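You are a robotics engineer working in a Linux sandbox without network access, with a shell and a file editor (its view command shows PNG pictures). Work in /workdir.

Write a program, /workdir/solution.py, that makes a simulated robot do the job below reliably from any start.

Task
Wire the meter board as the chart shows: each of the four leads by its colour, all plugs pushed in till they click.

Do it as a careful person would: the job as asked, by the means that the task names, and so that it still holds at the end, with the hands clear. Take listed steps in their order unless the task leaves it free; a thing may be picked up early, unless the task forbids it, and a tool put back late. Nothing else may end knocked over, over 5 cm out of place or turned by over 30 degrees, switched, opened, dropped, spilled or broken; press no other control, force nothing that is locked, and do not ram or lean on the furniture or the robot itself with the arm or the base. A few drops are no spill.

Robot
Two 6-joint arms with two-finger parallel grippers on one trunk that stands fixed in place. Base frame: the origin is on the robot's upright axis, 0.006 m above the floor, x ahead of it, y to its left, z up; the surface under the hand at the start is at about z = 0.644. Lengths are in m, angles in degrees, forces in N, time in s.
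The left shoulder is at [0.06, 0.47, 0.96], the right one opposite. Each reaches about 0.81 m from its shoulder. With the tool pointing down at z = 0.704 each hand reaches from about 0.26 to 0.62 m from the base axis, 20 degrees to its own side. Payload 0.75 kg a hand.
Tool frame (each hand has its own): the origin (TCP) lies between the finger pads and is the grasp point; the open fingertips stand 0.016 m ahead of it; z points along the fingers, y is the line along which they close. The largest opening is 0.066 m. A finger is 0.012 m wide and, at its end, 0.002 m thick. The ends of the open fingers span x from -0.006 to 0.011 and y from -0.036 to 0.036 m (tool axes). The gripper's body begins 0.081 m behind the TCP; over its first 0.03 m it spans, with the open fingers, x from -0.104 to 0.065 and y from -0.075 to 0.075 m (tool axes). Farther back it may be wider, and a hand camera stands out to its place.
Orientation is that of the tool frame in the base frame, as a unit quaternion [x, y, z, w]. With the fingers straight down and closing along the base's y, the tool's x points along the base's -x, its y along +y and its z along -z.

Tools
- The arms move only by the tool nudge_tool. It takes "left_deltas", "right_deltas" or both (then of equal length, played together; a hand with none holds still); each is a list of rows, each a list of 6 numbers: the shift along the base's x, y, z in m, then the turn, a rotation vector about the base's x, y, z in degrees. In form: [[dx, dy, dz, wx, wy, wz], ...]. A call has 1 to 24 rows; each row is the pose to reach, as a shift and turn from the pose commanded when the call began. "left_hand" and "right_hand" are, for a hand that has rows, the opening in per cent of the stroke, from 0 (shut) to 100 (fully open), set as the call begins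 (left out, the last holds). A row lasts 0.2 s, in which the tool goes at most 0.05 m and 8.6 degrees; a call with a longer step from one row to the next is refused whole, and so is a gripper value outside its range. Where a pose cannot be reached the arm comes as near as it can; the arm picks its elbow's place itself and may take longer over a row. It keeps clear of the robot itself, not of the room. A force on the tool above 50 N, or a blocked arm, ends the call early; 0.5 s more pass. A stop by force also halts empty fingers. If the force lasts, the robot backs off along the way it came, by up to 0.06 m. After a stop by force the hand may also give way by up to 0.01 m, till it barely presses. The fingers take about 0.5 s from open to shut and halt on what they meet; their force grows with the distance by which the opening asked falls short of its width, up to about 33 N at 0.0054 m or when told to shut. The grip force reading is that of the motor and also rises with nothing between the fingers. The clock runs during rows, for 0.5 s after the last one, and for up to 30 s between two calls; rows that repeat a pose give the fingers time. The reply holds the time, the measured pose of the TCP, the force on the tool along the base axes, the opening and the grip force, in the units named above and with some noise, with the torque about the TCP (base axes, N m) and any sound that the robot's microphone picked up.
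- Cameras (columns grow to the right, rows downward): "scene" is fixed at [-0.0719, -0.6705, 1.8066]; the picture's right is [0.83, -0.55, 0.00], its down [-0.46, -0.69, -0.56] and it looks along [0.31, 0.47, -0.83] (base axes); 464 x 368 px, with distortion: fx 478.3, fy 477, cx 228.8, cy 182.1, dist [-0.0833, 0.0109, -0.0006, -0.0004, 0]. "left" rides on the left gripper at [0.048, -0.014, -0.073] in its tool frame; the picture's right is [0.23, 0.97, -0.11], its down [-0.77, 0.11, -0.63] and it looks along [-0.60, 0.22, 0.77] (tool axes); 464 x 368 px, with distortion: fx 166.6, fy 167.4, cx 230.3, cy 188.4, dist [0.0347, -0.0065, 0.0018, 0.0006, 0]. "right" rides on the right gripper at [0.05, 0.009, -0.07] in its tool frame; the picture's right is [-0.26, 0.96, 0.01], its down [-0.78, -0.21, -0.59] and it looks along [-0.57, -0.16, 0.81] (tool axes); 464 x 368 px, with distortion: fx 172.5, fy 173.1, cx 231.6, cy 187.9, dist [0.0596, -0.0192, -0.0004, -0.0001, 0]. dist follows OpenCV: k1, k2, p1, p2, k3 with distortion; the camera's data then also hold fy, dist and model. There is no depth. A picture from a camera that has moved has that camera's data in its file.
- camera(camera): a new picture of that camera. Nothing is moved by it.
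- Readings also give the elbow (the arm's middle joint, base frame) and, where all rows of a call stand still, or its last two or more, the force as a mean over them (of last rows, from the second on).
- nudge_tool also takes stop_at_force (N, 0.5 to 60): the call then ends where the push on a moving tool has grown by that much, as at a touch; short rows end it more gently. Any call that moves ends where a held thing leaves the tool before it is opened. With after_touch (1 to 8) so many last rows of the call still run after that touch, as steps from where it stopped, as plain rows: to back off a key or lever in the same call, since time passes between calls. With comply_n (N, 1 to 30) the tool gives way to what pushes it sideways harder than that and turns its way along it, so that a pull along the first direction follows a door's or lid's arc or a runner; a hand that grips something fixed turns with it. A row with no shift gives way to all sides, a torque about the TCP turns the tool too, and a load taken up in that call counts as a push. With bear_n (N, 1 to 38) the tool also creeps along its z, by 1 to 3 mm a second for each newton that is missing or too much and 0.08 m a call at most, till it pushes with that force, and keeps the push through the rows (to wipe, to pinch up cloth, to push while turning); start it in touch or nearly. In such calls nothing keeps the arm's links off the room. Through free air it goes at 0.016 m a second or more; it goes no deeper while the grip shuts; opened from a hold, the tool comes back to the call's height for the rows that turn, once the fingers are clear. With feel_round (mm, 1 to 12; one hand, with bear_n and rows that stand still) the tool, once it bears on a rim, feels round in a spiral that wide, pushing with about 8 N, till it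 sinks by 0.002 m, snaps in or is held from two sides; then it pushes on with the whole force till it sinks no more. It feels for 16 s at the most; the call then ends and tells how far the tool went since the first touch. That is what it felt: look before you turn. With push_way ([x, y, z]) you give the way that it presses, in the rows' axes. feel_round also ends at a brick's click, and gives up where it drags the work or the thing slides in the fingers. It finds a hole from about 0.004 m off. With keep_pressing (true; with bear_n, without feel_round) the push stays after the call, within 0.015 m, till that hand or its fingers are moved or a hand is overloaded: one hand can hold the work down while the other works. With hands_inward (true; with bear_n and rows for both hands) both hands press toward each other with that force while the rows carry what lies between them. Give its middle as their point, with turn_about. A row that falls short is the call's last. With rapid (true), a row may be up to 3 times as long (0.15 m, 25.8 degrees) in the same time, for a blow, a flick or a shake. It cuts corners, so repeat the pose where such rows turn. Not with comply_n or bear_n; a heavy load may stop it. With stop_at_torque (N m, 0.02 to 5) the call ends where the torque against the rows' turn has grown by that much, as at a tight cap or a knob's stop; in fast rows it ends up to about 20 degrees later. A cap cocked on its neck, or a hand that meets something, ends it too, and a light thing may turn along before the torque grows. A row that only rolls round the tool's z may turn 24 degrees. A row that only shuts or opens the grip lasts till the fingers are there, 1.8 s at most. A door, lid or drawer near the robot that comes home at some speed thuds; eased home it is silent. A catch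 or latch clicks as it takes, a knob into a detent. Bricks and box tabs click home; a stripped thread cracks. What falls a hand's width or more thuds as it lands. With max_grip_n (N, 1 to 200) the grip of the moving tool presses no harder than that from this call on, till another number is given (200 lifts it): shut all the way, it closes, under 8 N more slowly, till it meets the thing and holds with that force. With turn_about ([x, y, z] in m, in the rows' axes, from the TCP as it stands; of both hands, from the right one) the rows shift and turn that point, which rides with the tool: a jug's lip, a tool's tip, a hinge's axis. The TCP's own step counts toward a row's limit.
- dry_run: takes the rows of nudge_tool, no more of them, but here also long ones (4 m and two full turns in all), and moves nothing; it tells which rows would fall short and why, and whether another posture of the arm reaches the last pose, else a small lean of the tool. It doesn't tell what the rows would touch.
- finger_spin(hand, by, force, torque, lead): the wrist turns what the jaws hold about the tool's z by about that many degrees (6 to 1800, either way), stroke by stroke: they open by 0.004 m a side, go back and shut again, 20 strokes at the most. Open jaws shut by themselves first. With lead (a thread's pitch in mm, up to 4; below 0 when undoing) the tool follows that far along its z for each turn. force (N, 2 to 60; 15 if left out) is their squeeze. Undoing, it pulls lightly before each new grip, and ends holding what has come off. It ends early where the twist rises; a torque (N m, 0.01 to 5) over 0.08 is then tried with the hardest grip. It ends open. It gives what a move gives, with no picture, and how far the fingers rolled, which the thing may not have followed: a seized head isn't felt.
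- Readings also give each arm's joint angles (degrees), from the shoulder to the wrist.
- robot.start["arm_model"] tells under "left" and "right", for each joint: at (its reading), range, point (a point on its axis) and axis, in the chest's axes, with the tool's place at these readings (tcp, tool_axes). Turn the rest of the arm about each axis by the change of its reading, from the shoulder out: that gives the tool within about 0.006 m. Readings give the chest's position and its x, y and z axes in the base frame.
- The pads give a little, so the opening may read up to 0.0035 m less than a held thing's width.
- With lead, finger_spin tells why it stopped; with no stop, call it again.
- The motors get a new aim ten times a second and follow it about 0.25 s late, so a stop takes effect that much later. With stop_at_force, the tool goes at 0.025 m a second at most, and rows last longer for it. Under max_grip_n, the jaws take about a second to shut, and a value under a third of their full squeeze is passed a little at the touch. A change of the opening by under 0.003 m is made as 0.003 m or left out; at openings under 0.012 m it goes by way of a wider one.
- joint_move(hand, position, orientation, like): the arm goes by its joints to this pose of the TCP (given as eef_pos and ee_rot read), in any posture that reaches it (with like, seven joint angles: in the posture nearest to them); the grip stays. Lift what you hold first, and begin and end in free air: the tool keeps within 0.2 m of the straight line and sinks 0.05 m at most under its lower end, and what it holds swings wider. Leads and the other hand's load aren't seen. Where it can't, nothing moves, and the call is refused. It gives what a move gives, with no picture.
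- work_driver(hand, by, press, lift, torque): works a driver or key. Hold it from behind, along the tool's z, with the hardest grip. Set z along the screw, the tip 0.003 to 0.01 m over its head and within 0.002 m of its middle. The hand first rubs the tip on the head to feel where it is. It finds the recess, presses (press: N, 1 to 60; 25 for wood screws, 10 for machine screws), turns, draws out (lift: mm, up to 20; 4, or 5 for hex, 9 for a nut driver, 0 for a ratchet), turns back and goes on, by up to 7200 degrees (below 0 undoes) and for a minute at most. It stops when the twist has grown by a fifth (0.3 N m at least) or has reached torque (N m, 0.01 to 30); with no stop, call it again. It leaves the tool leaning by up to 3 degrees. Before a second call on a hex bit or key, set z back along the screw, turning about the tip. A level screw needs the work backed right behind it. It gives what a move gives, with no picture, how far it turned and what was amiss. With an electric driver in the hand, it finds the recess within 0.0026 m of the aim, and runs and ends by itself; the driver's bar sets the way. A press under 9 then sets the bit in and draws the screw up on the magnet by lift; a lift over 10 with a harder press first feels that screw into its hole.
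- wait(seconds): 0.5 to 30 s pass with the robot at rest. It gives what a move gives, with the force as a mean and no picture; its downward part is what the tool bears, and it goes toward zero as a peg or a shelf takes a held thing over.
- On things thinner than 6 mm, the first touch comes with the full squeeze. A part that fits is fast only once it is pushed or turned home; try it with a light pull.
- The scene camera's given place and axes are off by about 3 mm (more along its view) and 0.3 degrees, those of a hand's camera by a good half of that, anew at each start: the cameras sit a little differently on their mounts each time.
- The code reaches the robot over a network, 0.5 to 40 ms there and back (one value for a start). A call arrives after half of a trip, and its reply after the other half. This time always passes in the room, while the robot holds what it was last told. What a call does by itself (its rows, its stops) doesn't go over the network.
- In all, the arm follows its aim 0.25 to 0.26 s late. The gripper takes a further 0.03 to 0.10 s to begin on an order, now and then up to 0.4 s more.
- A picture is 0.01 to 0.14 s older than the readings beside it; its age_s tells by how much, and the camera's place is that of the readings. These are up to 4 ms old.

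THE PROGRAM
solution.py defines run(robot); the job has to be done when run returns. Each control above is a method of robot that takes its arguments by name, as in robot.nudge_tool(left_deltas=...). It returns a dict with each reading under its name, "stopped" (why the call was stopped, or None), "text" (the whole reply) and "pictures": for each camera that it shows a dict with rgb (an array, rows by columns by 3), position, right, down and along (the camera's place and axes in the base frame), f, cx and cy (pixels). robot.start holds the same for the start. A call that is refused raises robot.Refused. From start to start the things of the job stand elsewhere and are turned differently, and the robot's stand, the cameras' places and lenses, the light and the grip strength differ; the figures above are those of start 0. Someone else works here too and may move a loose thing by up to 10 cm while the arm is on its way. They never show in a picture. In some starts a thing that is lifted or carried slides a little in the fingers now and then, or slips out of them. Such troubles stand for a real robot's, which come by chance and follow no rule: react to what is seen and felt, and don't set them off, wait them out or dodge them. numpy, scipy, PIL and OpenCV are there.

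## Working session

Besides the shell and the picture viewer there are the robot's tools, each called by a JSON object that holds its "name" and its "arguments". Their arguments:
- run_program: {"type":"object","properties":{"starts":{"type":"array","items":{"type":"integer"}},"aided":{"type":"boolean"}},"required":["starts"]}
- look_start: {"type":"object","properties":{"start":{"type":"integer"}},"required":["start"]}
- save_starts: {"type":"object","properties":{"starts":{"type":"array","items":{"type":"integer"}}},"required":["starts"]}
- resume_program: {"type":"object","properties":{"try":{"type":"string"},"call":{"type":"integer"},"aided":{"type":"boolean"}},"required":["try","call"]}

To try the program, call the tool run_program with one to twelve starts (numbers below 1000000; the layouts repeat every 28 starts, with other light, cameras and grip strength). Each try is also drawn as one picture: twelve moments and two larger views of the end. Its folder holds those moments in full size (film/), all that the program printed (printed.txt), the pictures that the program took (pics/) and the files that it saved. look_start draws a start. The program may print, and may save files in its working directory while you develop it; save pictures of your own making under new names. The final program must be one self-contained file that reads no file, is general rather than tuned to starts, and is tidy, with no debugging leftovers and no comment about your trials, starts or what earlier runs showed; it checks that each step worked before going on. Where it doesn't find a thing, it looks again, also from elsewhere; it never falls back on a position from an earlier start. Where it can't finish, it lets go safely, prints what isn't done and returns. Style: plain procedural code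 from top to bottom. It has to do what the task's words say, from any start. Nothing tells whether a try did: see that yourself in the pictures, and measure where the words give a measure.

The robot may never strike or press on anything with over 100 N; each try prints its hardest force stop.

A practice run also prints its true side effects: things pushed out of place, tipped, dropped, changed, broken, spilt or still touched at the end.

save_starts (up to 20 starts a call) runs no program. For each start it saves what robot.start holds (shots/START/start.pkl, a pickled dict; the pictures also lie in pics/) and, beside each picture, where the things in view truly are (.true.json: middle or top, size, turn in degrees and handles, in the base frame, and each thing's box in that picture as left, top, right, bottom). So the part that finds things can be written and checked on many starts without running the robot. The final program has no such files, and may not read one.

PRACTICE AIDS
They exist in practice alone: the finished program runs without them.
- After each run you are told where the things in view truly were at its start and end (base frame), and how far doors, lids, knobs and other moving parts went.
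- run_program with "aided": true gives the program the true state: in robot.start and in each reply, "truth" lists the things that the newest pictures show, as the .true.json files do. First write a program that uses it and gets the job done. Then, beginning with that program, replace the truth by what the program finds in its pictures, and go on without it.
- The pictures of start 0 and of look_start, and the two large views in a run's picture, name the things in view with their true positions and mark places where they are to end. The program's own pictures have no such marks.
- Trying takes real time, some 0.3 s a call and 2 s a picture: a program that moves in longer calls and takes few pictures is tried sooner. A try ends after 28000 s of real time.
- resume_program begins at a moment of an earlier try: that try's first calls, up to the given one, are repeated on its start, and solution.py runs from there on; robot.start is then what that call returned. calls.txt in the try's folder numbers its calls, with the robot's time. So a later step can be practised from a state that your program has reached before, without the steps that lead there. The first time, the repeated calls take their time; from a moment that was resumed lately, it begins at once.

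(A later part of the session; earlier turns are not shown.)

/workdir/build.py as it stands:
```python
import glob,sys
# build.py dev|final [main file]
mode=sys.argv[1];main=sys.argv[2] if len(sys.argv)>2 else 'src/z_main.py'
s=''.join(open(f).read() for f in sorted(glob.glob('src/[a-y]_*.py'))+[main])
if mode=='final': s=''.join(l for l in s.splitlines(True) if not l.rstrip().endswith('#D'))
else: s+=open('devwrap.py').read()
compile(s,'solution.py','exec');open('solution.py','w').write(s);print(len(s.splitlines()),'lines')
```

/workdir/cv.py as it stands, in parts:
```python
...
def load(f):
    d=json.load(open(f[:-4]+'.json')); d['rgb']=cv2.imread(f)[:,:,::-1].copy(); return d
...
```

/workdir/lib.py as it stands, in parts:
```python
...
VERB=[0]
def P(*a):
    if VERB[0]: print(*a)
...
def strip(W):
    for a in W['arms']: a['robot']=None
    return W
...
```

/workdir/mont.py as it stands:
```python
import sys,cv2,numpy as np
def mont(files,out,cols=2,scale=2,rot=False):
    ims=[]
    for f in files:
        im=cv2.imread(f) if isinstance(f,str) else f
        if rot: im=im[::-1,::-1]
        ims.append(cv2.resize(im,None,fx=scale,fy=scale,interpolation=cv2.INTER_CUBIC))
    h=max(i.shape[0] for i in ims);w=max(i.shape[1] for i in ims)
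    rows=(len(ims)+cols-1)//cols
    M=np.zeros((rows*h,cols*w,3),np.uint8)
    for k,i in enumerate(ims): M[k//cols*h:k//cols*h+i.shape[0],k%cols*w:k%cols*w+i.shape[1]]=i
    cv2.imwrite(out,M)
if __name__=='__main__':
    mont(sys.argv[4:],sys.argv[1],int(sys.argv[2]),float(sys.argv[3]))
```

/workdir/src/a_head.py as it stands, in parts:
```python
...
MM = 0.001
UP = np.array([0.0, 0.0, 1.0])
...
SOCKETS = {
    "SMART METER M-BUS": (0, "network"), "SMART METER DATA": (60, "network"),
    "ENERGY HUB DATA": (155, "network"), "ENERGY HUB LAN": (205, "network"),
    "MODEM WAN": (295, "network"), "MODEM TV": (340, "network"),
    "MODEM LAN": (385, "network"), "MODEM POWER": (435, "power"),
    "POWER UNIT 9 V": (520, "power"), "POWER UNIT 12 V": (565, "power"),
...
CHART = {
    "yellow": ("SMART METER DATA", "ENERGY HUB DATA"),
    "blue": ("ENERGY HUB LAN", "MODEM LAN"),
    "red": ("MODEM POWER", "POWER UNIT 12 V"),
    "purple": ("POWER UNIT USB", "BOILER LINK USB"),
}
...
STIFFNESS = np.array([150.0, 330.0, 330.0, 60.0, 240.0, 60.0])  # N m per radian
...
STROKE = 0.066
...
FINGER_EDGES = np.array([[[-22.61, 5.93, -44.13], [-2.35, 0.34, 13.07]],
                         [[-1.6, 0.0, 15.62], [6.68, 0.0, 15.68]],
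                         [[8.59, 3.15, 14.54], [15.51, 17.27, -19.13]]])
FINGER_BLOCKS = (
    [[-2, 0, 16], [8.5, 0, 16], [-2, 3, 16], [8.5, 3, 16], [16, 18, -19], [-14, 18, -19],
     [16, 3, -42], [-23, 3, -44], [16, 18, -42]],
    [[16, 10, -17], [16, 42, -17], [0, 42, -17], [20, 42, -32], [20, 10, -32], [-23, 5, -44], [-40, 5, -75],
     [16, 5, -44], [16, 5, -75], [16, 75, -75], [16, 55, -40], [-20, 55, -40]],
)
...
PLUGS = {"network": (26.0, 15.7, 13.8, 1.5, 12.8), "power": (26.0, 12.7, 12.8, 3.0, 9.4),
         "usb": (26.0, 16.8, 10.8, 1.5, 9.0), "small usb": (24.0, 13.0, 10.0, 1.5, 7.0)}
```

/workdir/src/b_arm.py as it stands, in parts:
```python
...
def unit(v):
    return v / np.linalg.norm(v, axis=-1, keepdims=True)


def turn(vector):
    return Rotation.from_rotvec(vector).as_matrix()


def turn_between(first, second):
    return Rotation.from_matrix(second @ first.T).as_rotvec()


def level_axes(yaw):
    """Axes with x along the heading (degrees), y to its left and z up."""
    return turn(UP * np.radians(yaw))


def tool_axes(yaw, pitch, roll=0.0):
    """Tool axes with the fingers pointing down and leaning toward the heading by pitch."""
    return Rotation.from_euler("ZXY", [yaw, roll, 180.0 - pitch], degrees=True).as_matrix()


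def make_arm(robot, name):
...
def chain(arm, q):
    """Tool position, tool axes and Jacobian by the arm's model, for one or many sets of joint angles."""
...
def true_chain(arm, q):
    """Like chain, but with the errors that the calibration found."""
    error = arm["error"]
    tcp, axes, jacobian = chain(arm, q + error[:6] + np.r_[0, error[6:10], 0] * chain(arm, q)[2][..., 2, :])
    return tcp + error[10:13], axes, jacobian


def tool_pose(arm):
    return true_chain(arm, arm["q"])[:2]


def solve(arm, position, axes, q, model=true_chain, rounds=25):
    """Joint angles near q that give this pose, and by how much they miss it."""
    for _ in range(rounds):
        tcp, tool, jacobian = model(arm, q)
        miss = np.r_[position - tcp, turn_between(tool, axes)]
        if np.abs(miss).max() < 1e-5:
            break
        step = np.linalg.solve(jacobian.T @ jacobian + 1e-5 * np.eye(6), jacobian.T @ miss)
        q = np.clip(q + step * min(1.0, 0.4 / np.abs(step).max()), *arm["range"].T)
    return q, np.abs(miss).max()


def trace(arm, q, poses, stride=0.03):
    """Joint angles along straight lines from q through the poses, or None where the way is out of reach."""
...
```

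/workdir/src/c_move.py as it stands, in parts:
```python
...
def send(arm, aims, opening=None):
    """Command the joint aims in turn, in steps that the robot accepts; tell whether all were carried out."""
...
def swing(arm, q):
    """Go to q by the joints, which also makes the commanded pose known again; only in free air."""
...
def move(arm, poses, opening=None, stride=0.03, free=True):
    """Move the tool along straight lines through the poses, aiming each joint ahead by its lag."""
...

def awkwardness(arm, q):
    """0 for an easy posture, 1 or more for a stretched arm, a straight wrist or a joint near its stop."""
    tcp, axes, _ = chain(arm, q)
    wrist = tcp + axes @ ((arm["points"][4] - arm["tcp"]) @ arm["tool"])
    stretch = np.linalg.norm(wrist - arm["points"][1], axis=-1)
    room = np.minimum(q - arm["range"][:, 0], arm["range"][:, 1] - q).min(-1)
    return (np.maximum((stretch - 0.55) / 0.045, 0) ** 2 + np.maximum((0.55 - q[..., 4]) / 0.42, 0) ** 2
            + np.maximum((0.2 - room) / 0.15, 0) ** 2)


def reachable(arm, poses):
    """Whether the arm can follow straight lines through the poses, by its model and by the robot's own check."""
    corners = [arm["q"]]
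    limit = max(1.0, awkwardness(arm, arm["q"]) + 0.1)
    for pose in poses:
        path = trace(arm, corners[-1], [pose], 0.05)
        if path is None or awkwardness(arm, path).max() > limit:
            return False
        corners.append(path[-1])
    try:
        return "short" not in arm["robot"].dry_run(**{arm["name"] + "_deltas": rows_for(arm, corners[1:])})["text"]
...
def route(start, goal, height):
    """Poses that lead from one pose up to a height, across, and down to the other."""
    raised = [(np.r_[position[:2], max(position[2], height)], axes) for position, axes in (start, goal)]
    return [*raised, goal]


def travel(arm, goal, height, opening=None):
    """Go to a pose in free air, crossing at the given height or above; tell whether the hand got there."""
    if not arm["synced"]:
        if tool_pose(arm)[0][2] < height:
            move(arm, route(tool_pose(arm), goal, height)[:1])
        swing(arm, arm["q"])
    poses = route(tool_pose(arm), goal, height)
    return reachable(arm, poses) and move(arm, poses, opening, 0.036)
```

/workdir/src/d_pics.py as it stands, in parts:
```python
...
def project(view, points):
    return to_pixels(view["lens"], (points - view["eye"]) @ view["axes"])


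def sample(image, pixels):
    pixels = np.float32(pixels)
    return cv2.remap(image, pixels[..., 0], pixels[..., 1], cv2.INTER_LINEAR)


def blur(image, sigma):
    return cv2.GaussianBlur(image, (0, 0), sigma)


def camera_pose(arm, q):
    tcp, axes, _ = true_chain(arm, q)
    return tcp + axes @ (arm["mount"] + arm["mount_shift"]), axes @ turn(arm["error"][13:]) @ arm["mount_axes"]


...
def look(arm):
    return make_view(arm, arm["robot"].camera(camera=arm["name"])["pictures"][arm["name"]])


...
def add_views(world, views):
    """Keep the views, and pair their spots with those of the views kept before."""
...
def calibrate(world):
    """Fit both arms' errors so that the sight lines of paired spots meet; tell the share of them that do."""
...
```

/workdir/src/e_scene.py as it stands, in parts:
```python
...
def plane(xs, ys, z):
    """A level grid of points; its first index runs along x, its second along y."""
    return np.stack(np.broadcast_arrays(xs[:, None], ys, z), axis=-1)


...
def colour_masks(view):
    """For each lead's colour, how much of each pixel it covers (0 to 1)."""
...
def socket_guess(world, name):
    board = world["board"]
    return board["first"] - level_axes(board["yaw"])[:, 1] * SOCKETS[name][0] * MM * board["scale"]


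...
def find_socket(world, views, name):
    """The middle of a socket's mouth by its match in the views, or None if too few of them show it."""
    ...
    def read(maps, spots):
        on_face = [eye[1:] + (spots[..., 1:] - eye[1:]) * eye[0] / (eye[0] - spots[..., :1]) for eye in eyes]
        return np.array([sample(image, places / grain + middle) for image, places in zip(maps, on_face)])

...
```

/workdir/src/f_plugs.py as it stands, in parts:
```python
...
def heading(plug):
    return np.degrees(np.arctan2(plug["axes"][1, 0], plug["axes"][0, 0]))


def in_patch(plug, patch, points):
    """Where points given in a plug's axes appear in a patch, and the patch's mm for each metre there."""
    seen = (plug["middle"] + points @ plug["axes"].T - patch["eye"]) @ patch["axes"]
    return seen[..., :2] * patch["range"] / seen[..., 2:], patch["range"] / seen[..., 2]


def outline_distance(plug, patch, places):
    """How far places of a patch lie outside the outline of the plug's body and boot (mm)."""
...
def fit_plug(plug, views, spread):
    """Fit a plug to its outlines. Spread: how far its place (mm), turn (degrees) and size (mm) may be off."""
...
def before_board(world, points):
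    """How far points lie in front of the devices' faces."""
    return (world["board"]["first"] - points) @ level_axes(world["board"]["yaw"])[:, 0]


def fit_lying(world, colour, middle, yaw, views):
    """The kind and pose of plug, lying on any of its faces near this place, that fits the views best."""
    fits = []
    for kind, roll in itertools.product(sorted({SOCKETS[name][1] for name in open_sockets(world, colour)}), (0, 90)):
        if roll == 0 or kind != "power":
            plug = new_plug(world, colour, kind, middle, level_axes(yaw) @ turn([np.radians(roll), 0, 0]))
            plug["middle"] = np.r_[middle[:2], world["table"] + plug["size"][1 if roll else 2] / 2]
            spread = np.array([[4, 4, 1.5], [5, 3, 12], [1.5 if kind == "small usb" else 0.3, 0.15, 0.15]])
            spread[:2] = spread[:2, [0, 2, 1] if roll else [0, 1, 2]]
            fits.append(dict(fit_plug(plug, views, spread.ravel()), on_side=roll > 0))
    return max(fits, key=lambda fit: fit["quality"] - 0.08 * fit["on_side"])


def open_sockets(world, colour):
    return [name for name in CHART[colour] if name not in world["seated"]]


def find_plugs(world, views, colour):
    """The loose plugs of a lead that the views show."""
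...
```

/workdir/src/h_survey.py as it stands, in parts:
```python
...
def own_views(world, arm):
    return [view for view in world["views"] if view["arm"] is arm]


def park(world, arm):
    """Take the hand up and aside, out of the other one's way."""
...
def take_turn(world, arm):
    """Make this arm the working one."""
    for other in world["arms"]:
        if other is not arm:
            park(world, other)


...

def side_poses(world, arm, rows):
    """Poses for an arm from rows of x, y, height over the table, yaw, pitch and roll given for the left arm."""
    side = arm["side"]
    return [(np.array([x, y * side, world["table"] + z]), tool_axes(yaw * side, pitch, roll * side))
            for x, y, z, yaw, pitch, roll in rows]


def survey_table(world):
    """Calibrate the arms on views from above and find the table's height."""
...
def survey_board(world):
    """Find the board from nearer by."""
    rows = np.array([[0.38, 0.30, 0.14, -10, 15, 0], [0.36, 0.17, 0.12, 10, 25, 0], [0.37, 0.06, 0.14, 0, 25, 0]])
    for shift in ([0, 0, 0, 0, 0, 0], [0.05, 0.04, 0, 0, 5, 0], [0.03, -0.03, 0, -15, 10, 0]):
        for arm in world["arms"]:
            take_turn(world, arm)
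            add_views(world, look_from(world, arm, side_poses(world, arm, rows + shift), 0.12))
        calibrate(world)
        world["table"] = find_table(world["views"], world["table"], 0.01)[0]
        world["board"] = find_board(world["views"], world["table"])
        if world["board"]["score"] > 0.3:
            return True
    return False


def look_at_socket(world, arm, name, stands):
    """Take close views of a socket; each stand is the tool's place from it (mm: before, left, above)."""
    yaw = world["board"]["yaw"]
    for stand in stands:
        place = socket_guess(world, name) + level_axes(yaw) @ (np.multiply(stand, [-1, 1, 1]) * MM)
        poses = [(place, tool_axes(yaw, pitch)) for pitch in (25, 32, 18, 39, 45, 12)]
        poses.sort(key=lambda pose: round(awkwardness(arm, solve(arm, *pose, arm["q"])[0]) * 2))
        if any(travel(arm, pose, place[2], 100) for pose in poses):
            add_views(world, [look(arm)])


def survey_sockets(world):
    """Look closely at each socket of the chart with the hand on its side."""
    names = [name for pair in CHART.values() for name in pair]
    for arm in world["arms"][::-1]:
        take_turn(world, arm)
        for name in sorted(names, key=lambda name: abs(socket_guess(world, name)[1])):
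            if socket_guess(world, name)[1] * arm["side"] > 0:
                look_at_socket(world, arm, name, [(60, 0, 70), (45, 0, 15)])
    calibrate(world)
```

```bash
cd /workdir && python3 - <<'EOF'
import re
def sub(f,a,b):
    s=open(f).read();assert a in s,(f,a);open(f,'w').write(s.replace(a,b))
def swap(f,name,new):
    s=open(f).read();m=re.search(r'^def %s\(.*?(?=\n\n\n|\Z)'%name,s,re.S|re.M);assert m,name
    open(f,'w').write(s[:m.start()]+new.strip('\n')+('\n' if m.end()==len(s) else '')+s[m.end():])
open('ed.py','w').write('''import re,glob
def _find(a):
    fs=[f for f in glob.glob('src/*.py') if a in open(f).read()];assert len(fs)==1,(fs,a);return fs[0]
def sub(a,b):
    f=_find(a);s=open(f).read();assert s.count(a)==1,(s.count(a),a);open(f,'w').write(s.replace(a,b))
def swap(name,new):
    f=_find('\\ndef %s('%name);s=open(f).read();m=re.search(r'^def %s\\(.*?(?=\\n\\n\\n|\\Z)'%name,s,re.S|re.M)
    if not new: open(f,'w').write(s[:m.start()]+s[m.end()+3:] if m.end()<len(s) else s[:m.start()-2]);return
    open(f,'w').write(s[:m.start()]+new.strip('\\n')+('\\n' if m.end()==len(s) else '')+s[m.end():])
''')
EOF
python3 - <<'EOF'
from ed import *
sub('(24.0, 13.0, 10.0, 1.5, 7.0)','(25.7, 13.7, 10.6, 1.5, 6.5)')
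sub('return Rotation.from_matrix(second @ first.T).as_rotvec()','return Rotation.from_matrix(second @ first.swapaxes(-1, -2)).as_rotvec()')
swap('solve','''
def solve(arm, position, axes, q, model=true_chain, rounds=25):
    """Joint angles near q that give one pose or each of many, and by how much they miss it."""
    for _ in range(rounds):
        tcp, tool, jacobian = model(arm, q)
        miss = np.concatenate([position - tcp, turn_between(tool, axes)], axis=-1)
        if np.abs(miss).max() < 1e-5:
            break
        back = jacobian.swapaxes(-1, -2)
        step = np.linalg.solve(back @ jacobian + 1e-5 * np.eye(6), back @ miss[..., None])[..., 0]
        q = np.clip(q + step / np.maximum(1.0, np.abs(step).max(-1, keepdims=True) / 0.3), *arm["range"].T)
    return q, np.abs(miss).max(-1)
''')
swap('awkwardness','''
def awkwardness(arm, q):
    """0 for an easy posture, 1 or more for a stretched arm, a straight or wrung wrist or a joint near its stop."""
    tcp, axes, _ = chain(arm, q)
    wrist = tcp + axes @ ((arm["points"][4] - arm["tcp"]) @ arm["tool"])
    stretch = np.linalg.norm(wrist - arm["points"][1], axis=-1)
    room = np.minimum(q - arm["range"][:, 0], arm["range"][:, 1] - q).min(-1)
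    strains = [(stretch - 0.55) / 0.045, (0.55 - q[..., 4]) / 0.4, (np.abs(q[..., 3]) - 1.0) / 0.7, (0.2 - room) / 0.15]
    return np.maximum(strains, 0).max(0) ** 2


def postures(arm, poses):
    """The arm's usual joint angles for each pose, and how awkward they are."""
    positions, axes = map(np.array, zip(*poses))
    q = np.tile(arm["at"], (len(poses), 1))
    upright = Rotation.from_rotvec(np.arctan2(-axes[:, 0, 1], axes[:, 1, 1])[:, None] * UP).as_matrix()
    q = solve(arm, (positions + arm["tcp"]) / 2, upright @ tool_axes(0, 0), q, rounds=8)[0]
    q, miss = solve(arm, positions, axes, q)
    return q, awkwardness(arm, q) + 1000 * miss
''')
swap('travel','''
def travel(arm, goal, height, opening=None):
    """Go to a pose in free air, crossing at the given height or above; tell whether the hand got there."""
    if not arm["synced"]:
        move(arm, route(tool_pose(arm), goal, height)[:1])
        swing(arm, arm["q"])
    poses = route(tool_pose(arm), goal, height)
    if reachable(arm, poses):
        return move(arm, poses, opening, 0.036)
    q, strain = postures(arm, poses[1:])
    if strain.max() > 1 or awkwardness(arm, arm["q"]) < 0.3:
        return False
    move(arm, poses[:1])
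    return swing(arm, q[0]) and reachable(arm, [goal]) and move(arm, [goal], opening)
''')
swap('find_board','''
def hole_votes(views, points):
    """How much each grid point looks like a small dark hole in an upright face."""
    around = np.array([[0, 0, 9], [0, 0, -9], [0, 11, 0], [0, -11, 0], [0, 9, -16], [0, -9, -16]]) * MM
    total, weights = 0.0, 20.0
    for view in views:
        light = np.log(blur(view["grey"], 0.7) + 0.05)
        pixels = [project(view, points + offset) for offset in (np.zeros(3), *around)]
        darkness = np.min([sample(light, p) for p in pixels[1:]], axis=0) - sample(light, pixels[0])
        sight = points - view["eye"]
        weight = np.maximum(sight[..., 0], 0) / np.linalg.norm(sight, axis=-1) ** 3
        weight = np.minimum(weight, 25) * np.min([sample(view["clear"], p) > 0.99 for p in pixels], axis=0)
        total, weights = total + weight * np.clip(darkness, 0, 0.6), weights + weight
    return blur(np.sqrt(cv2.dilate(np.float32(total / weights), np.ones((3, 1)))), 0.8)


def find_board(views, table):
    """Find the row of sockets: the first one's place, the board's heading and its scale."""
    places = np.array([place for name, (place, _) in SOCKETS.items() if "UNIT" not in name]) * MM
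    xs, ys = np.arange(0.38, 0.7, 0.002), np.arange(-0.7, 0.62, 0.002)
    firsts = np.flatnonzero(ys > 0.14)
    best = {"score": -1.0}
    for height in np.arange(29, 50, 5) * MM:
        points = plane(xs, ys, table + height)
        votes = hole_votes(views, points)
        for yaw, scale in itertools.product(np.arange(-8, 8.1, 0.4), np.arange(0.88, 1.13, 0.004)):
            steps = np.rint(np.outer(places * scale, -level_axes(yaw)[:2, 1]) / 0.002).astype(int)
            score = sum(np.roll(votes[:, firsts[0] + dy:firsts[-1] + dy], -dx, axis=0) for dx, dy in steps) / len(steps)
            if score.max() > best["score"]:
                i, j = np.unravel_index(score.argmax(), score.shape)
                best = {"score": score.max(), "first": points[i, firsts[j]], "yaw": yaw, "scale": scale}
    return best
''')
sub('''            spread = np.array([[4, 4, 1.5], [5, 3, 12], [1.5 if kind == "small usb" else 0.3, 0.15, 0.15]])''',
'''            spread = np.array([[4, 4, 2], [4, 2, 12], [1.2, 0.6, 0.4] if kind == "small usb" else [0.3, 0.2, 0.2]])''')
swap('look_at_socket','''
def look_at_socket(world, arm, name, stands):
    """Take close views of a socket; each stand is the tool's place from it (mm: before, left, above)."""
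    yaw, views = world["board"]["yaw"], []
    for stand in stands:
        place = socket_guess(world, name) + level_axes(yaw) @ (np.multiply(stand, [-1, 1, 1]) * MM)
        poses = [(place, tool_axes(yaw, pitch)) for pitch in (25, 32, 18, 39, 45, 12)]
        views += look_from_best(world, arm, poses, np.arange(len(poses)) * 0.05, place[2])
    return views
''')
swap('survey_sockets','''
def survey_sockets(world):
    """Measure each socket of the chart with the hand on its side, and correct the board's line by them."""
    sides = {name: world["arms"][int(socket_guess(world, name)[1] < 0)] for pair in CHART.values() for name in pair}
    for arm in world["arms"][::-1]:
        take_turn(world, arm)
        for name in sorted(sides, key=lambda name: abs(socket_guess(world, name)[1])):
            if sides[name] is arm:
                add_views(world, look_at_socket(world, arm, name, [(55, 0, 80), (45, 0, 15)]))
    calibrate(world)
    for name, arm in sides.items():
        world["mouths"][name, arm["name"]] = find_socket(world, own_views(world, arm), name)
    found = [(SOCKETS[name][0] * MM, mouth) for (name, _), mouth in world["mouths"].items() if mouth is not None]
    if len(found) < 5:
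        return False
    along, first = np.polyfit(*zip(*found), 1)
    world["board"].update(first=first + 0.35 * along * UP, yaw=np.degrees(np.arctan2(along[0], -along[1])),
                          scale=np.linalg.norm(along))
    return True


def mouth_of(world, arm, name):
    """A socket's mouth as this arm measures it, or None; the arm takes more views where those so far don't do."""
    key = name, arm["name"]
    for stands in ([(55, 0, 80), (55, 0, 25)], [(70, 15, 50), (60, -15, 100)], [(60, -12, 35), (45, 12, 70)]):
        if world["mouths"].get(key) is None:
            add_views(world, look_at_socket(world, arm, name, stands))
            world["mouths"][key] = find_socket(world, own_views(world, arm), name)
    return world["mouths"][key]


def look_at_table(world, spot):
    """A view from above of the table around a spot, with the hand that gets there most easily."""
    spot, choices = np.r_[spot[:2], world["table"]], list(itertools.product(range(-60, 61, 20), (0, 12, 24)))
    poses = [(spot + 0.15 * UP - level_axes(yaw)[:, 0] * (0.012 + 0.003 * pitch), tool_axes(yaw, pitch))
             for yaw, pitch in choices]
    costs = np.abs(choices) @ [0.003, 0.006]
    for arm in sorted(world["arms"], key=lambda arm: (postures(arm, poses)[1] + costs).min() - spot[1] * arm["side"]):
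        take_turn(world, arm)
        views = look_from_best(world, arm, poses, costs, world["table"] + 0.12)
        if views:
            return views
    return []


def search_lead(world, colour):
    """Look for a lead's loose plugs where they were last seen, then farther round; give them and the views."""
    spots = [plug["middle"] for plug in world["loose"][colour]]
    spots = ([np.mean(spots, axis=0)] if len(spots) > 1 else []) + spots
    middle = np.mean([socket_guess(world, name) for name in CHART[colour]], axis=0)
    spots += [np.array([x, np.clip(middle[1] + y, -0.42, 0.42)]) for y in (0, 0.18, -0.18)
              for x in (middle[0] - 0.09, 0.33)]
    views, plugs = [], []
    for count, spot in enumerate(spots):
        views += look_at_table(world, spot)
        plugs = find_plugs(world, views, colour) if views else []
        good = sum(plug["quality"] > 0.6 for plug in plugs)
        if good == len(open_sockets(world, colour)) or (good and count >= 3):
            break
    world["loose"][colour] = plugs
    return plugs, views
''')
sub('''def side_poses(''','''def look_from_best(world, arm, poses, costs, height):
    """The view, as a list of one or none, from the reachable pose of least cost and awkwardness."""
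    strain = postures(arm, poses)[1]
    for index in np.argsort(strain + costs)[:6]:
        if strain[index] < 1 and travel(arm, poses[index], height, 100):
            return [look(arm)]
    return []


def side_poses(''')
EOF
sed -i 's/look_from_best(world, arm,/look_from_best(arm,/' src/h_survey.py
cat > src/i_plan.py <<'EOF'


# ---------------------------------------------------------------- planning

def laid(world, plug, spot, yaw):
    """The plug as it would lie flat on the table at a spot."""
    return dict(plug, middle=np.r_[spot[:2], world["table"] + plug["size"][2] / 2], axes=level_axes(yaw),
                on_side=False)


def at_socket(world, plug, mouth, offset):
    """The plug in line with a socket, its tip at this offset from the mouth (inward, left, up)."""
    axes = level_axes(world["board"]["yaw"])
    return dict(plug, middle=mouth + axes @ offset - axes[:, 0] * (plug["size"][0] / 2 + plug["tip"]), axes=axes,
                on_side=False)


def grip_pose(plug, pitch, along=0.0, above=1.5 * MM):
    """The tool's pose with the pads on a plug's sides and the fingertips this far above its underside."""
    axes = tool_axes(heading(plug), pitch + np.degrees(np.arcsin(plug["axes"][2, 0])))
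    position = plug["middle"] + plug["axes"][:, 0] * along - axes @ [2.5 * MM, 0, 13 * MM]
    underside = plug["middle"][2] - plug["size"][1 if plug["on_side"] else 2] / 2
    position[2] = underside + above - min(FINGER_EDGES[1:, 0] * [1, 0, 1] @ axes[2]) * MM
    return position, axes


def raised(pose, height):
    return pose[0] + height * UP, pose[1]


def room_for(world, poses, opening):
    """For each pose, the gap between the gripper and the devices or the plugs that stand out of them."""
    corners = [np.mean(pair, axis=0) for block in FINGER_BLOCKS for pair in itertools.product(block[::2], block)]
    corners = np.vstack([np.vstack([corners, *FINGER_BLOCKS]) * MM + [0, opening / 2, 0], GRIPPER_BODY])
    positions, axes = map(np.array, zip(*poses))
    points = positions[:, None] + np.vstack([corners, corners * [1, -1, 1]]) @ axes.swapaxes(1, 2)
    tops = world["table"] + 2.25 * (world["board"]["first"][2] - world["table"])
    gaps = [np.maximum(before_board(world, points) - 3 * MM, points[..., 2] - tops)]
    for plug, back in itertools.product(world["seated"].values(), (0, 12 * MM, 24 * MM)):
        gaps.append(np.linalg.norm(points - plug["middle"] + plug["axes"][:, 0] * back, axis=-1) - 9 * MM + back / 5)
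    return np.min(gaps, axis=(0, 2))


def grip_costs(world, arm, plugs, pitches):
    """How hard it is to take each lying plug at each pitch; 1 or more where it cannot be done."""
    poses = [grip_pose(plug, pitch) for plug in plugs for pitch in pitches]
    strain = postures(arm, poses + [raised(pose, 0.07) for pose in poses])[1].reshape(2, -1).max(0)
    tight = np.maximum(1.2 - room_for(world, poses, 28 * MM) / (8 * MM), 0)
    return np.maximum(strain, tight).reshape(len(plugs), -1)


def socket_costs(world, arm, plug, name, pitches):
    """How hard it is to bring a plug into a socket at each pitch; 1 or more where it cannot be done."""
    poses = [grip_pose(at_socket(world, plug, socket_guess(world, name), offset), pitch)
             for offset in ([plug["tip"] + 4 * MM, 0, 0], [-0.03, 0, 0]) for pitch in pitches]
    return postures(arm, poses)[1].reshape(2, -1).max(0)


def direct_plans(world, plug, name):
    """The ways to take a plug straight to its socket, the easiest first."""
    plans = []
    for arm in world["arms"]:
        for pitch, take, bring in zip(PLUG_PITCHES, grip_costs(world, arm, [plug], PLUG_PITCHES)[0],
                                      socket_costs(world, arm, plug, name, PLUG_PITCHES)):
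            if max(take, bring) < 0.95 and not plug["on_side"]:
                plans.append({"cost": 0.6 * take + bring + 0.01 * abs(pitch - 22), "arm": arm, "pitch": pitch,
                              "goal": at_socket(world, plug, socket_guess(world, name), [-0.02, 0, 0]),
                              "socket": name})
    return sorted(plans, key=lambda plan: plan["cost"])


def clutter_beside(views, plug, places, ignored):
    """How much lead lies at places (mm along and across) around a plug; the ignored plug is left out."""
    points = plug["middle"] + (places * MM) @ level_axes(heading(plug)).T
    total, count = 0.0, 1e-3
    for view in views:
        pixels, patch = project(view, points), aim_patch(view, ignored)
        flat = in_patch(ignored, patch, (points - ignored["middle"]) @ ignored["axes"])[0]
        seen = (outline_distance(ignored, patch, flat) > 1.5) * sample(view["clear"], pixels)
        total, count = total + seen * sample(sum(colour_masks(view).values()), pixels), count + seen
    return total / count


def shifting_plans(world, plug, name, views):
    """The ways to lay a plug down where it can be taken to its socket, the best first."""
    mouth, axes = socket_guess(world, name), level_axes(world["board"]["yaw"])
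    goals = [laid(world, plug, mouth + axes @ [-before, aside, 0], yaw) for before, aside, yaw in itertools.product(
        (0.07, 0.1, 0.135, 0.17), np.arange(-0.15, 0.16, 0.03), (-40, -20, 0, 20, 40))]
    onward = np.min([np.maximum(grip_costs(world, arm, goals, PLUG_PITCHES[::2]),
                                socket_costs(world, arm, plug, name, PLUG_PITCHES[::2])).min(1)
                     for arm in world["arms"]], axis=0)
    around = plane(np.arange(-25, 30, 2), np.arange(-22, 23, 2), -3)
    costs = onward + [6 * clutter_beside(views, goal, around, plug).mean() + 0.002 * abs(heading(goal))
                      + np.linalg.norm(goal["middle"] - [plug["middle"], mouth], axis=1).sum() for goal in goals]
    plans = []
    for arm in world["arms"]:
        take, *lay = grip_costs(world, arm, [plug] + goals, SHIFT_PITCHES)
        total = np.where(np.maximum(take, lay) < 0.95, 0.5 * (take + lay) + costs[:, None], np.inf)
        plans += [{"cost": column.min() + 0.005 * abs(pitch - 10), "arm": arm, "pitch": pitch,
                   "goal": goals[column.argmin()], "socket": None}
                  for pitch, column in zip(SHIFT_PITCHES, total.T) if column.min() < np.inf]
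    return sorted(plans, key=lambda plan: plan["cost"])


def first_workable(world, plug, plans):
    """The first of the plans whose whole way the robot itself finds in reach, or None."""
    for plan in plans:
        take_turn(world, plan["arm"])
        start, goal = grip_pose(plug, plan["pitch"]), grip_pose(plan["goal"], plan["pitch"])
        if reachable(plan["arm"], [raised(start, 0.07), raised(start, -0.01), *route(start, goal, start[0][2] + 0.05)]):
            return plan
    return None


def pair_up(world, plugs, colour):
    """Each loose plug of a lead with its socket: by its kind, else so that the lead does not cross itself."""
    names = open_sockets(world, colour)
    if len({SOCKETS[name][1] for name in names}) == 2:
        return [(plug, name) for plug in plugs for name in names if SOCKETS[name][1] == plug["kind"]]
    if len(plugs) == 1:
        return [(plugs[0], min(names, key=lambda name: abs(socket_guess(world, name)[1] - plugs[0]["middle"][1])))]
    left = np.cross(UP, sum(plug["axes"][:, 0] for plug in plugs) + [0.5, 0, 0])
    return list(zip(sorted(plugs, key=lambda plug: -plug["middle"] @ left), names))


def choose_step(world, plugs, colour, views):
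    """The plug of a lead to take next and the plan for it, or None."""
    around = plane(np.arange(-14, 24, 2), np.arange(-18, 19, 1.5), -3)
    options = []
    for plug, name in pair_up(world, plugs, colour):
        plans = direct_plans(world, plug, name)
        setbacks = sum(np.linalg.norm(spot - plug["middle"]) < 15 * MM for spot in world["setbacks"])
        cost = (plans[0]["cost"] * 0.3 if plans else 1.0) + 5 * clutter_beside(views, plug, around, plug).mean()
        options.append((cost + 0.7 * setbacks - plug["quality"], plug, name, plans if setbacks % 3 < 2 else []))
    for _, plug, name, plans in sorted(options, key=lambda option: option[0]):
        plan = first_workable(world, plug, plans) \
            or first_workable(world, plug, shifting_plans(world, plug, name, views))
        if plan:
            return plug, plan
    return None
EOF
cat > src/j_hand.py <<'EOF'


# ---------------------------------------------------------------- handling plugs

def set_fingers(arm, width):
    send(arm, [arm["aim"]] * 4, 100 * width / STROKE)


def holding(arm, plug):
    return arm["width"] > min(plug["size"]) - 3.5 * MM


def in_hand(arm, held):
    """The held plug, which is kept in tool axes, in base axes."""
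    position, axes = tool_pose(arm)
    return dict(held, middle=position + axes @ held["middle"], axes=axes @ held["axes"])


def as_held(arm, plug):
    position, axes = tool_pose(arm)
    return dict(plug, middle=(plug["middle"] - position) @ axes, axes=axes.T @ plug["axes"])


def pose_for(held, plug):
    """The tool's pose that brings the held plug to the place of the given one."""
    axes = plug["axes"] @ held["axes"].T
    return plug["middle"] - axes @ held["middle"], axes


def choose_grip(views, plug):
    """Where along a plug the fingers find most room: the shift, the gap on either side, and whether it is tight."""
    xs, gaps = np.arange(-20, 21), np.arange(1, 15)
    sides = [clutter_beside(views, plug, plane(xs, side * (plug["size"][1] / MM / 2 + gaps), -2), plug)
             for side in (1, -1)]
    choices = []
    for shift in (-1, -3, 1, -5, 3, -7):
        taken = [(clutter[np.abs(xs - shift + 2) <= 10] > 0.4).mean(0) for clutter in sides]
        free = np.array([np.argmax(np.r_[row, 1] > 0.1) for row in taken])
        choices.append((np.sum(taken / gaps) + 0.01 * abs(shift + 1), shift, free))
    _, shift, free = min(choices, key=lambda choice: choice[0])
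    return shift * MM, np.clip(np.maximum(free - 5, free / 2 - 1), 2, 8) * MM, free.min() < 5


def let_go(world, arm):
    """Ease off, open the fingers a little and lift them clear."""
    send(arm, [arm["q"] - arm["lag"][:, 0]])
    set_fingers(arm, max(arm["width"], 10 * MM) + 15 * MM)
    position, axes = tool_pose(arm)
    back = level_axes(world["board"]["yaw"])[:, 0] * -12 * MM
    move(arm, [(position + 0.025 * UP + 0.3 * back, axes), (position + 0.06 * UP + back, axes)], stride=0.012)


def pick(world, arm, plug, pitch):
    """Look closely at a plug and take it by its sides; give it in tool axes, or None."""
    views = []
    for height, back in ((0.075, 0.0006 * pitch), (0.032, 0.0)):
        position, axes = raised(grip_pose(plug, pitch), height)
        pose = position - level_axes(heading(plug))[:, 0] * back, axes
        if not travel(arm, pose, world["table"] + (0.0 if views else 0.11), 45 if views else 60):
            return None
        views.append(look(arm))
        plug = fit_lying(world, plug["colour"], plug["middle"], heading(plug), views)
        P('   close', dsc(plug), plug['size'] / plug['scale'], plug['on_side'])  #D
        if plug["quality"] < 0.35:
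            return None
    along, gaps, tight = choose_grip(views, plug)
    width = plug["size"][2 if plug["on_side"] else 1]
    position, axes = grip_pose(plug, pitch, along, (5 if tight else 1.5) * MM)
    pose = position + axes[:, 1] * (gaps[0] - gaps[1]) / 2, axes
    set_fingers(arm, width + gaps.sum())
    correction = np.zeros(3)
    for _ in range(3):
        aim = pose[0] + correction, axes
        move(arm, [raised(aim, 0.022), aim], stride=0.006, free=False)
        miss = tool_pose(arm)[0] - pose[0]
        P('   down', along * 1000, gaps * 1000, tight, miss * 1000, arm['force'])  #D
        if np.linalg.norm(miss[:2]) < 3 * MM and abs(miss[2]) < 1.8 * MM:
            break
        correction -= np.clip(0.7 * miss, -2 * MM, 2 * MM)
    if miss[2] < 4 * MM:
        set_fingers(arm, 0)
        P('   shut', arm['width'] * 1000, width * 1000, (tool_pose(arm)[0] - pose[0]) * 1000)  #D
        if abs(arm["width"] + PAD_GIVE - width) < 2.2 * MM:
            held = as_held(arm, plug)
            ahead = unit(held["axes"][:, 0] * [1, 0, 1])
            squared = np.c_[ahead, [0, 1, 0], np.cross(ahead, [0, 1, 0])]
            return dict(held, middle=held["middle"] * [1, 0, 1],
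                        axes=squared @ turn([np.pi / 2 * plug["on_side"], 0, 0]))
    let_go(world, arm)
    return None


def check_held(arm, held):
    """See how the plug sits in the fingers now; None if it is gone or no longer recognised."""
    if not holding(arm, held):
        return None
    view, before = look(arm), in_hand(arm, held)
    plug = fit_plug(before, [view], np.array([0.8, 0.4, 0.8, 0.2, 0.7, 0.2, 0.05, 0.3, 0.3]))
    if plug["quality"] < 0.7:
        starts = [dict(before, middle=before["middle"] + before["axes"][:, 2] * drop * MM,
                       axes=before["axes"] @ turn([0, np.radians(tilt), 0]))
                  for drop, tilt in itertools.product((-5, 0, 4), (-15, 0, 15))]
        fits = [fit_plug(start, [view], np.array([2, 0.4, 2, 0.2, 6, 0.2, 0.05, 0.3, 0.2])) for start in starts]
        best = max(fits, key=lambda fit: fit["quality"])
        plug = best if best["quality"] > plug["quality"] + 0.08 else plug
    sight, shift = unit(before["middle"] - view["eye"]), plug["middle"] - before["middle"]
    limit = 1.5 * max(np.linalg.norm(np.cross(shift, sight)) - 0.7 * MM, 0)
    plug["middle"] = plug["middle"] + sight * (np.clip(shift @ sight, -limit, limit) - shift @ sight)
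    P('   held', dsc(plug), shift @ before['axes'] * 1000, (plug['middle'] - before['middle']) @ before['axes'] * 1000, np.degrees(turn_between(before['axes'], plug['axes'])) @ before['axes'])  #D
    arm.setdefault('dbg', []).append((view, plug))  #D
    return as_held(arm, plug) if plug["quality"] > 0.3 else None


def lay_down(world, arm, held, goal):
    """Put the held plug down as the goal lies, and let go of it."""
    if held["on_side"]:
        goal = dict(goal, middle=goal["middle"] + 3 * MM * UP, axes=goal["axes"] @ turn([np.pi / 2, 0, 0]))
    pose = raised(pose_for(held, goal), 1 * MM)
    if travel(arm, raised(pose, 0.02), pose[0][2] + 0.05):
        move(arm, [pose], stride=0.007, free=False)
    else:
        move(arm, [raised(tool_pose(arm), pose[0][2] - tool_pose(arm)[0][2])], stride=0.01, free=False)
    let_go(world, arm)


def press(arm, pose, way, force):
    """Aim at a pose just ahead and lean on the joints so that the tool pushes this way with about this force."""
    q = solve(arm, *pose, arm["q"])[0]
    sag, lag = arm["lag"].T
    torques = true_chain(arm, q)[2][:3].T @ way * force
    return send(arm, [q - sag + lag * np.clip((q - arm["q"]) / 0.001, -1, 1) + torques / STIFFNESS])


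def tip_offset(world, arm, held, mouth):
    """Where the held plug's tip is from the socket's mouth: inward, left, up."""
    plug = in_hand(arm, held)
    tip = plug["middle"] + plug["axes"][:, 0] * (plug["size"][0] / 2 + plug["tip"])
    return (tip - mouth) @ level_axes(world["board"]["yaw"])


def push_home(world, arm, held, mouth, trial_force):
    """Push ever harder until the plug clicks; give up at the trial force unless its tip has gone in."""
    way, axes = level_axes(world["board"]["yaw"])[:, 0], tool_pose(arm)[1]
    depth, force = tip_offset(world, arm, held, mouth)[0], 4.0
    for _ in range(20):
        done = press(arm, (tool_pose(arm)[0] + way * 2 * MM, axes), way, force)
        gain = tip_offset(world, arm, held, mouth)[0] - depth
        depth += gain
        P('      push', force, tip_offset(world, arm, held, mouth) * 1000, arm['force'], arm['clicked'])  #D
        if arm["clicked"]:
            return True
        on_face = depth < 3 * MM and gain < 0.6 * MM and force >= trial_force
        if on_face or not done or np.linalg.norm(arm["force"]) > 43 or depth > held["tip"] + 7 * MM:
            break
        force += 1.5 if gain > 1.5 * MM else 4.0
    return False


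def insert(world, arm, held, mouth):
    """Feel the held plug into a socket and push it home; give whether it clicked, and how it is held."""
    board = level_axes(world["board"]["yaw"])
    cells = plane(*[np.arange(-7, 7.1, 0.2) * MM] * 2, 0)[..., :2]
    misses, depths, correction = [], [], np.zeros(2)

    def pose(depth, offset=(0, 0)):
        return pose_for(held, at_socket(world, held, mouth, np.r_[depth, offset]))

    if not travel(arm, pose(-0.03), pose(0)[0][2] + 0.02):
        return False, held
    move(arm, [pose(-14 * MM)], stride=0.005)
    for attempt in range(16):
        seen = check_held(arm, held)
        if seen is None or not 6 < np.degrees(np.arcsin(seen["axes"][2, 0])) < 55:
            break
        if np.linalg.norm(tip_offset(world, arm, seen, mouth) - tip_offset(world, arm, held, mouth)) > 1.5 * MM:
            misses, depths = [], []
        held = seen

        # An error of range shows as a wrong depth of touch, and lies along the camera's line of sight.
        sight = (mouth - camera_pose(arm, arm["q"])[0]) @ board
        middle = 0.6 * np.median(depths) * sight[1:] / sight[0] if depths else np.zeros(2)
        chance = (1 + (((cells - middle) / [1.6 * MM, 2.4 * MM]) ** 2).sum(-1)) ** -2.5
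        for miss in misses:
            chance *= np.interp(np.abs(cells - miss).max(-1), [0.7 * MM, 1.7 * MM], [0.15, 1])
        aim = cells.reshape(-1, 2)[blur(chance, 4).argmax()]

        for _ in range(4):
            move(arm, [pose(-14 * MM, aim + correction), pose(-2.5 * MM, aim + correction)], stride=0.004)
            near = tip_offset(world, arm, held, mouth)
            correction = np.clip(correction - 0.5 * (near[1:] - aim), -4 * MM, 4 * MM)
            P('      near', aim * 1000, near * 1000, correction * 1000)  #D
            if np.abs(near[1:] - aim).max() < 1.2 * MM:
                break
        move(arm, [pose(2 * MM, aim)], stride=0.002, free=False)
        touch = tip_offset(world, arm, held, mouth)
        P('    touch', attempt, touch * 1000, arm['force'])  #D
        if holding(arm, held) and (arm["clicked"] or push_home(world, arm, held, mouth, 12 if attempt < 6 else 20)):
            return True, held
        misses.append((near[1:] + 2 * touch[1:]) / 3)
        depth = tip_offset(world, arm, held, mouth)[0]
        depths += [depth - 0.5 * MM] if depth < 4 * MM else []
        position, axes = tool_pose(arm)
        move(arm, [(position - board[:, 0] * (depth + 14 * MM), axes)], stride=0.004)
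        if not arm["synced"]:
            swing(arm, arm["q"])
    return False, held


def handle(world, plug, plan):
    """Carry out a plan for a plug: into its socket, or to a better place on the table."""
    arm, name, colour = plan["arm"], plan["socket"], plug["colour"]
    mouth = mouth_of(world, arm, name) if name else None
    held = pick(world, arm, plug, plan["pitch"]) if mouth is not None or not name else None
    if held is None:
        world["setbacks"].append(plug["middle"])
        return
    move(arm, [raised(tool_pose(arm), 0.03)], stride=0.012)
    goal = plan["goal"]
    if name:
        goal = laid(world, plug, plug["middle"], heading(plug))
        if held["kind"] == SOCKETS[name][1] and not held["on_side"]:
            clicked, held = insert(world, arm, held, mouth)
            if clicked:
                P('SEATED', name, arm['name'], plan['pitch'], (tip_offset(world, arm, held, mouth) - [held['tip'], 0, 0]) * 1000)  #D
                world["seated"][name] = at_socket(world, held, mouth, [held["tip"], 0, 0])
                world["loose"][colour] = [other for other in world["loose"][colour] if other is not plug]
                let_go(world, arm)
                return
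            yaw = world["board"]["yaw"]
            goal = laid(world, plug, mouth - level_axes(yaw)[:, 0] * 0.08, yaw)
    if holding(arm, held):
        lay_down(world, arm, held, goal)
    else:
        let_go(world, arm)
    plug["middle"] = tool_pose(arm)[0]
EOF
cat >> src/a_head.py <<'EOF'
GRIPPER_BODY = np.array([[x, y, -81] for x in (-104, -20, 65) for y in (0, 75)]) * MM
PAD_GIVE = 0.8 * MM  # the opening reads this much less than a held plug's width
PLUG_PITCHES = np.array([12, 17, 22, 27, 32, 37, 41, 45, 48])  # leans of the tool with which a plug can go in
SHIFT_PITCHES = np.array([-20, -10, 0, 10, 20, 30, 40, 47])
EOF
cat > src/z_main.py <<'EOF'


# ---------------------------------------------------------------- the job

def plugs_in_the_way(world, colour):
    """How much this lead, once it is wired, would lie over the loose plugs of the others."""
    middle = np.mean([socket_guess(world, name)[1] for name in CHART[colour]])
    return sum(np.interp(abs(plug["middle"][1] - middle), [0.07, 0.14], [1, 0])
               for other in CHART if other != colour for plug in world["loose"][other])


def wire_lead(world, colour):
    """Plug in both ends of a lead, looking anew before each step."""
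    for _ in range(7):
        if not open_sockets(world, colour):
            return
        plugs, views = search_lead(world, colour)
        step = choose_step(world, plugs, colour, views) if plugs else None
        if step is None:
            P('NO STEP', colour)  #D
            return
        P('PLAN', colour, dsc(step[0]), step[1]['arm']['name'], step[1]['pitch'], step[1]['socket'] or 'SHIFT ' + dsc(step[1]['goal']), round(step[1]['cost'], 2))  #D
        handle(world, *step)


def run(robot):
    arms = [make_arm(robot, name) for name in ("left", "right")]
    world = {"arms": arms, "views": [], "pairs": [], "mouths": {}, "seated": {}, "setbacks": [],
             "table": min(arm["tcp"][2] for arm in arms) - 0.3}
    globals()['W'] = world  #D
    if survey_table(world) and survey_board(world) and survey_sockets(world):
        P('SURVEY', round(world['table'], 4), {k: np.round(v, 3).tolist() for k, v in world['board'].items()})  #D
        above = [view for view in world["views"] if view["eye"][2] > world["table"] + 0.16]
        world["loose"] = {colour: find_plugs(world, above, colour) for colour in CHART}
        for _ in range(2):
            waiting = [colour for colour in CHART if open_sockets(world, colour)]
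            while waiting:
                waiting.sort(key=lambda colour: plugs_in_the_way(world, colour))
                wire_lead(world, waiting.pop(0))
    for arm in arms:
        park(world, arm)
    missing = [f"{colour} lead to {name}" for colour in CHART for name in open_sockets(world, colour)]
    print("Not plugged in: " + ", ".join(missing) if missing else "All four leads are plugged in.")
EOF
python3 build.py dev && python3 - <<'EOF'
from lib import *
import lib
VERB[0]=1
W=pickle.load(open('v/w8.pkl','rb'));W.update(seated={},setbacks=[],mouths={})
t=time.time();W['board']=find_board(W['views'][:16],W['table']);print(W['board'],time.time()-t)
above = [view for view in W["views"] if view["eye"][2] > W["table"] + 0.16]
t=time.time();W["loose"] = {colour: find_plugs(W, above, colour) for colour in CHART};print(time.time()-t)
for c in CHART:
    for p,n in pair_up(W,W['loose'][c],c):
        t=time.time();pl=direct_plans(W,p,n) or shifting_plans(W,p,n,above[-2:]);print(n,[(x['arm']['name'],int(x['pitch']),round(float(x['cost']),2),x['socket'] is None and dsc(x['goal'])) for x in pl[:3]],round(time.time()-t,1))
t,vs=W['pv'][-1];p=fit_lying(W,'red',np.array(t['centre']),t['yaw']+90,vs);print(dsc(p),choose_grip(vs,p))
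EOF
```

```text
1369 lines
{'score': np.float32(0.5032637), 'first': array([0.56, 0.47, 0.89]), 'yaw': np.float64(7.105427357601002e-15), 'scale': np.float64(1.072)} 4.584621429443359
   found yellow ['net [453.6 422.5 855.3] y-46 t-0 r1 f0.99 q0.85', 'net [440.4 337.4 852.7] y-28 t-0 r-0 f0.96 q0.55']
   found blue ['net [408.9 120.5 854.1] y8 t-0 r3 f0.99 q0.89', 'net [465.5 145.9 853.6] y-25 t0 r91 f0.98 q0.75']
   found red ['pow [461.8 -76.1 853.7] y-29 t1 r-1 f0.99 q0.72', 'pow [481.6 -62.9 852.8] y-54 t0 r2 f1.00 q0.68']
   found purple ['sma [ 378.2 -129.   852.8] y47 t-1 r2 f1.00 q0.93', 'sma [ 402.3 -177.6  852.3] y50 t-0 r-0 f1.00 q0.90']
12.684506893157959
SMART METER DATA [('left', 22, 0.0, False), ('left', 17, 0.05, False), ('left', 27, 0.05, False)] 0.0
ENERGY HUB DATA [('left', 22, 0.01, False), ('left', 17, 0.05, False), ('left', 12, 0.1, False)] 0.0Traceback (most recent call last):
  File "<stdin>", line 10, in <module>
  File "/workdir/src/i_plan.py", line 93, in shifting_plans
    costs = onward + [6 * clutter_beside(views, goal, around, plug).mean() + 0.002 * abs(heading(goal))
                          ~~~~~~~~~~~~~~^^^^^^^^^^^^^^^^^^^^^^^^^^^
  File "/workdir/src/i_plan.py", line 77, in clutter_beside
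    pixels, patch = project(view, points), aim_patch(view, ignored)
                                           ^^^^^^^^^
NameError: name 'aim_patch' is not defined. Did you mean: 'in_patch'?
```

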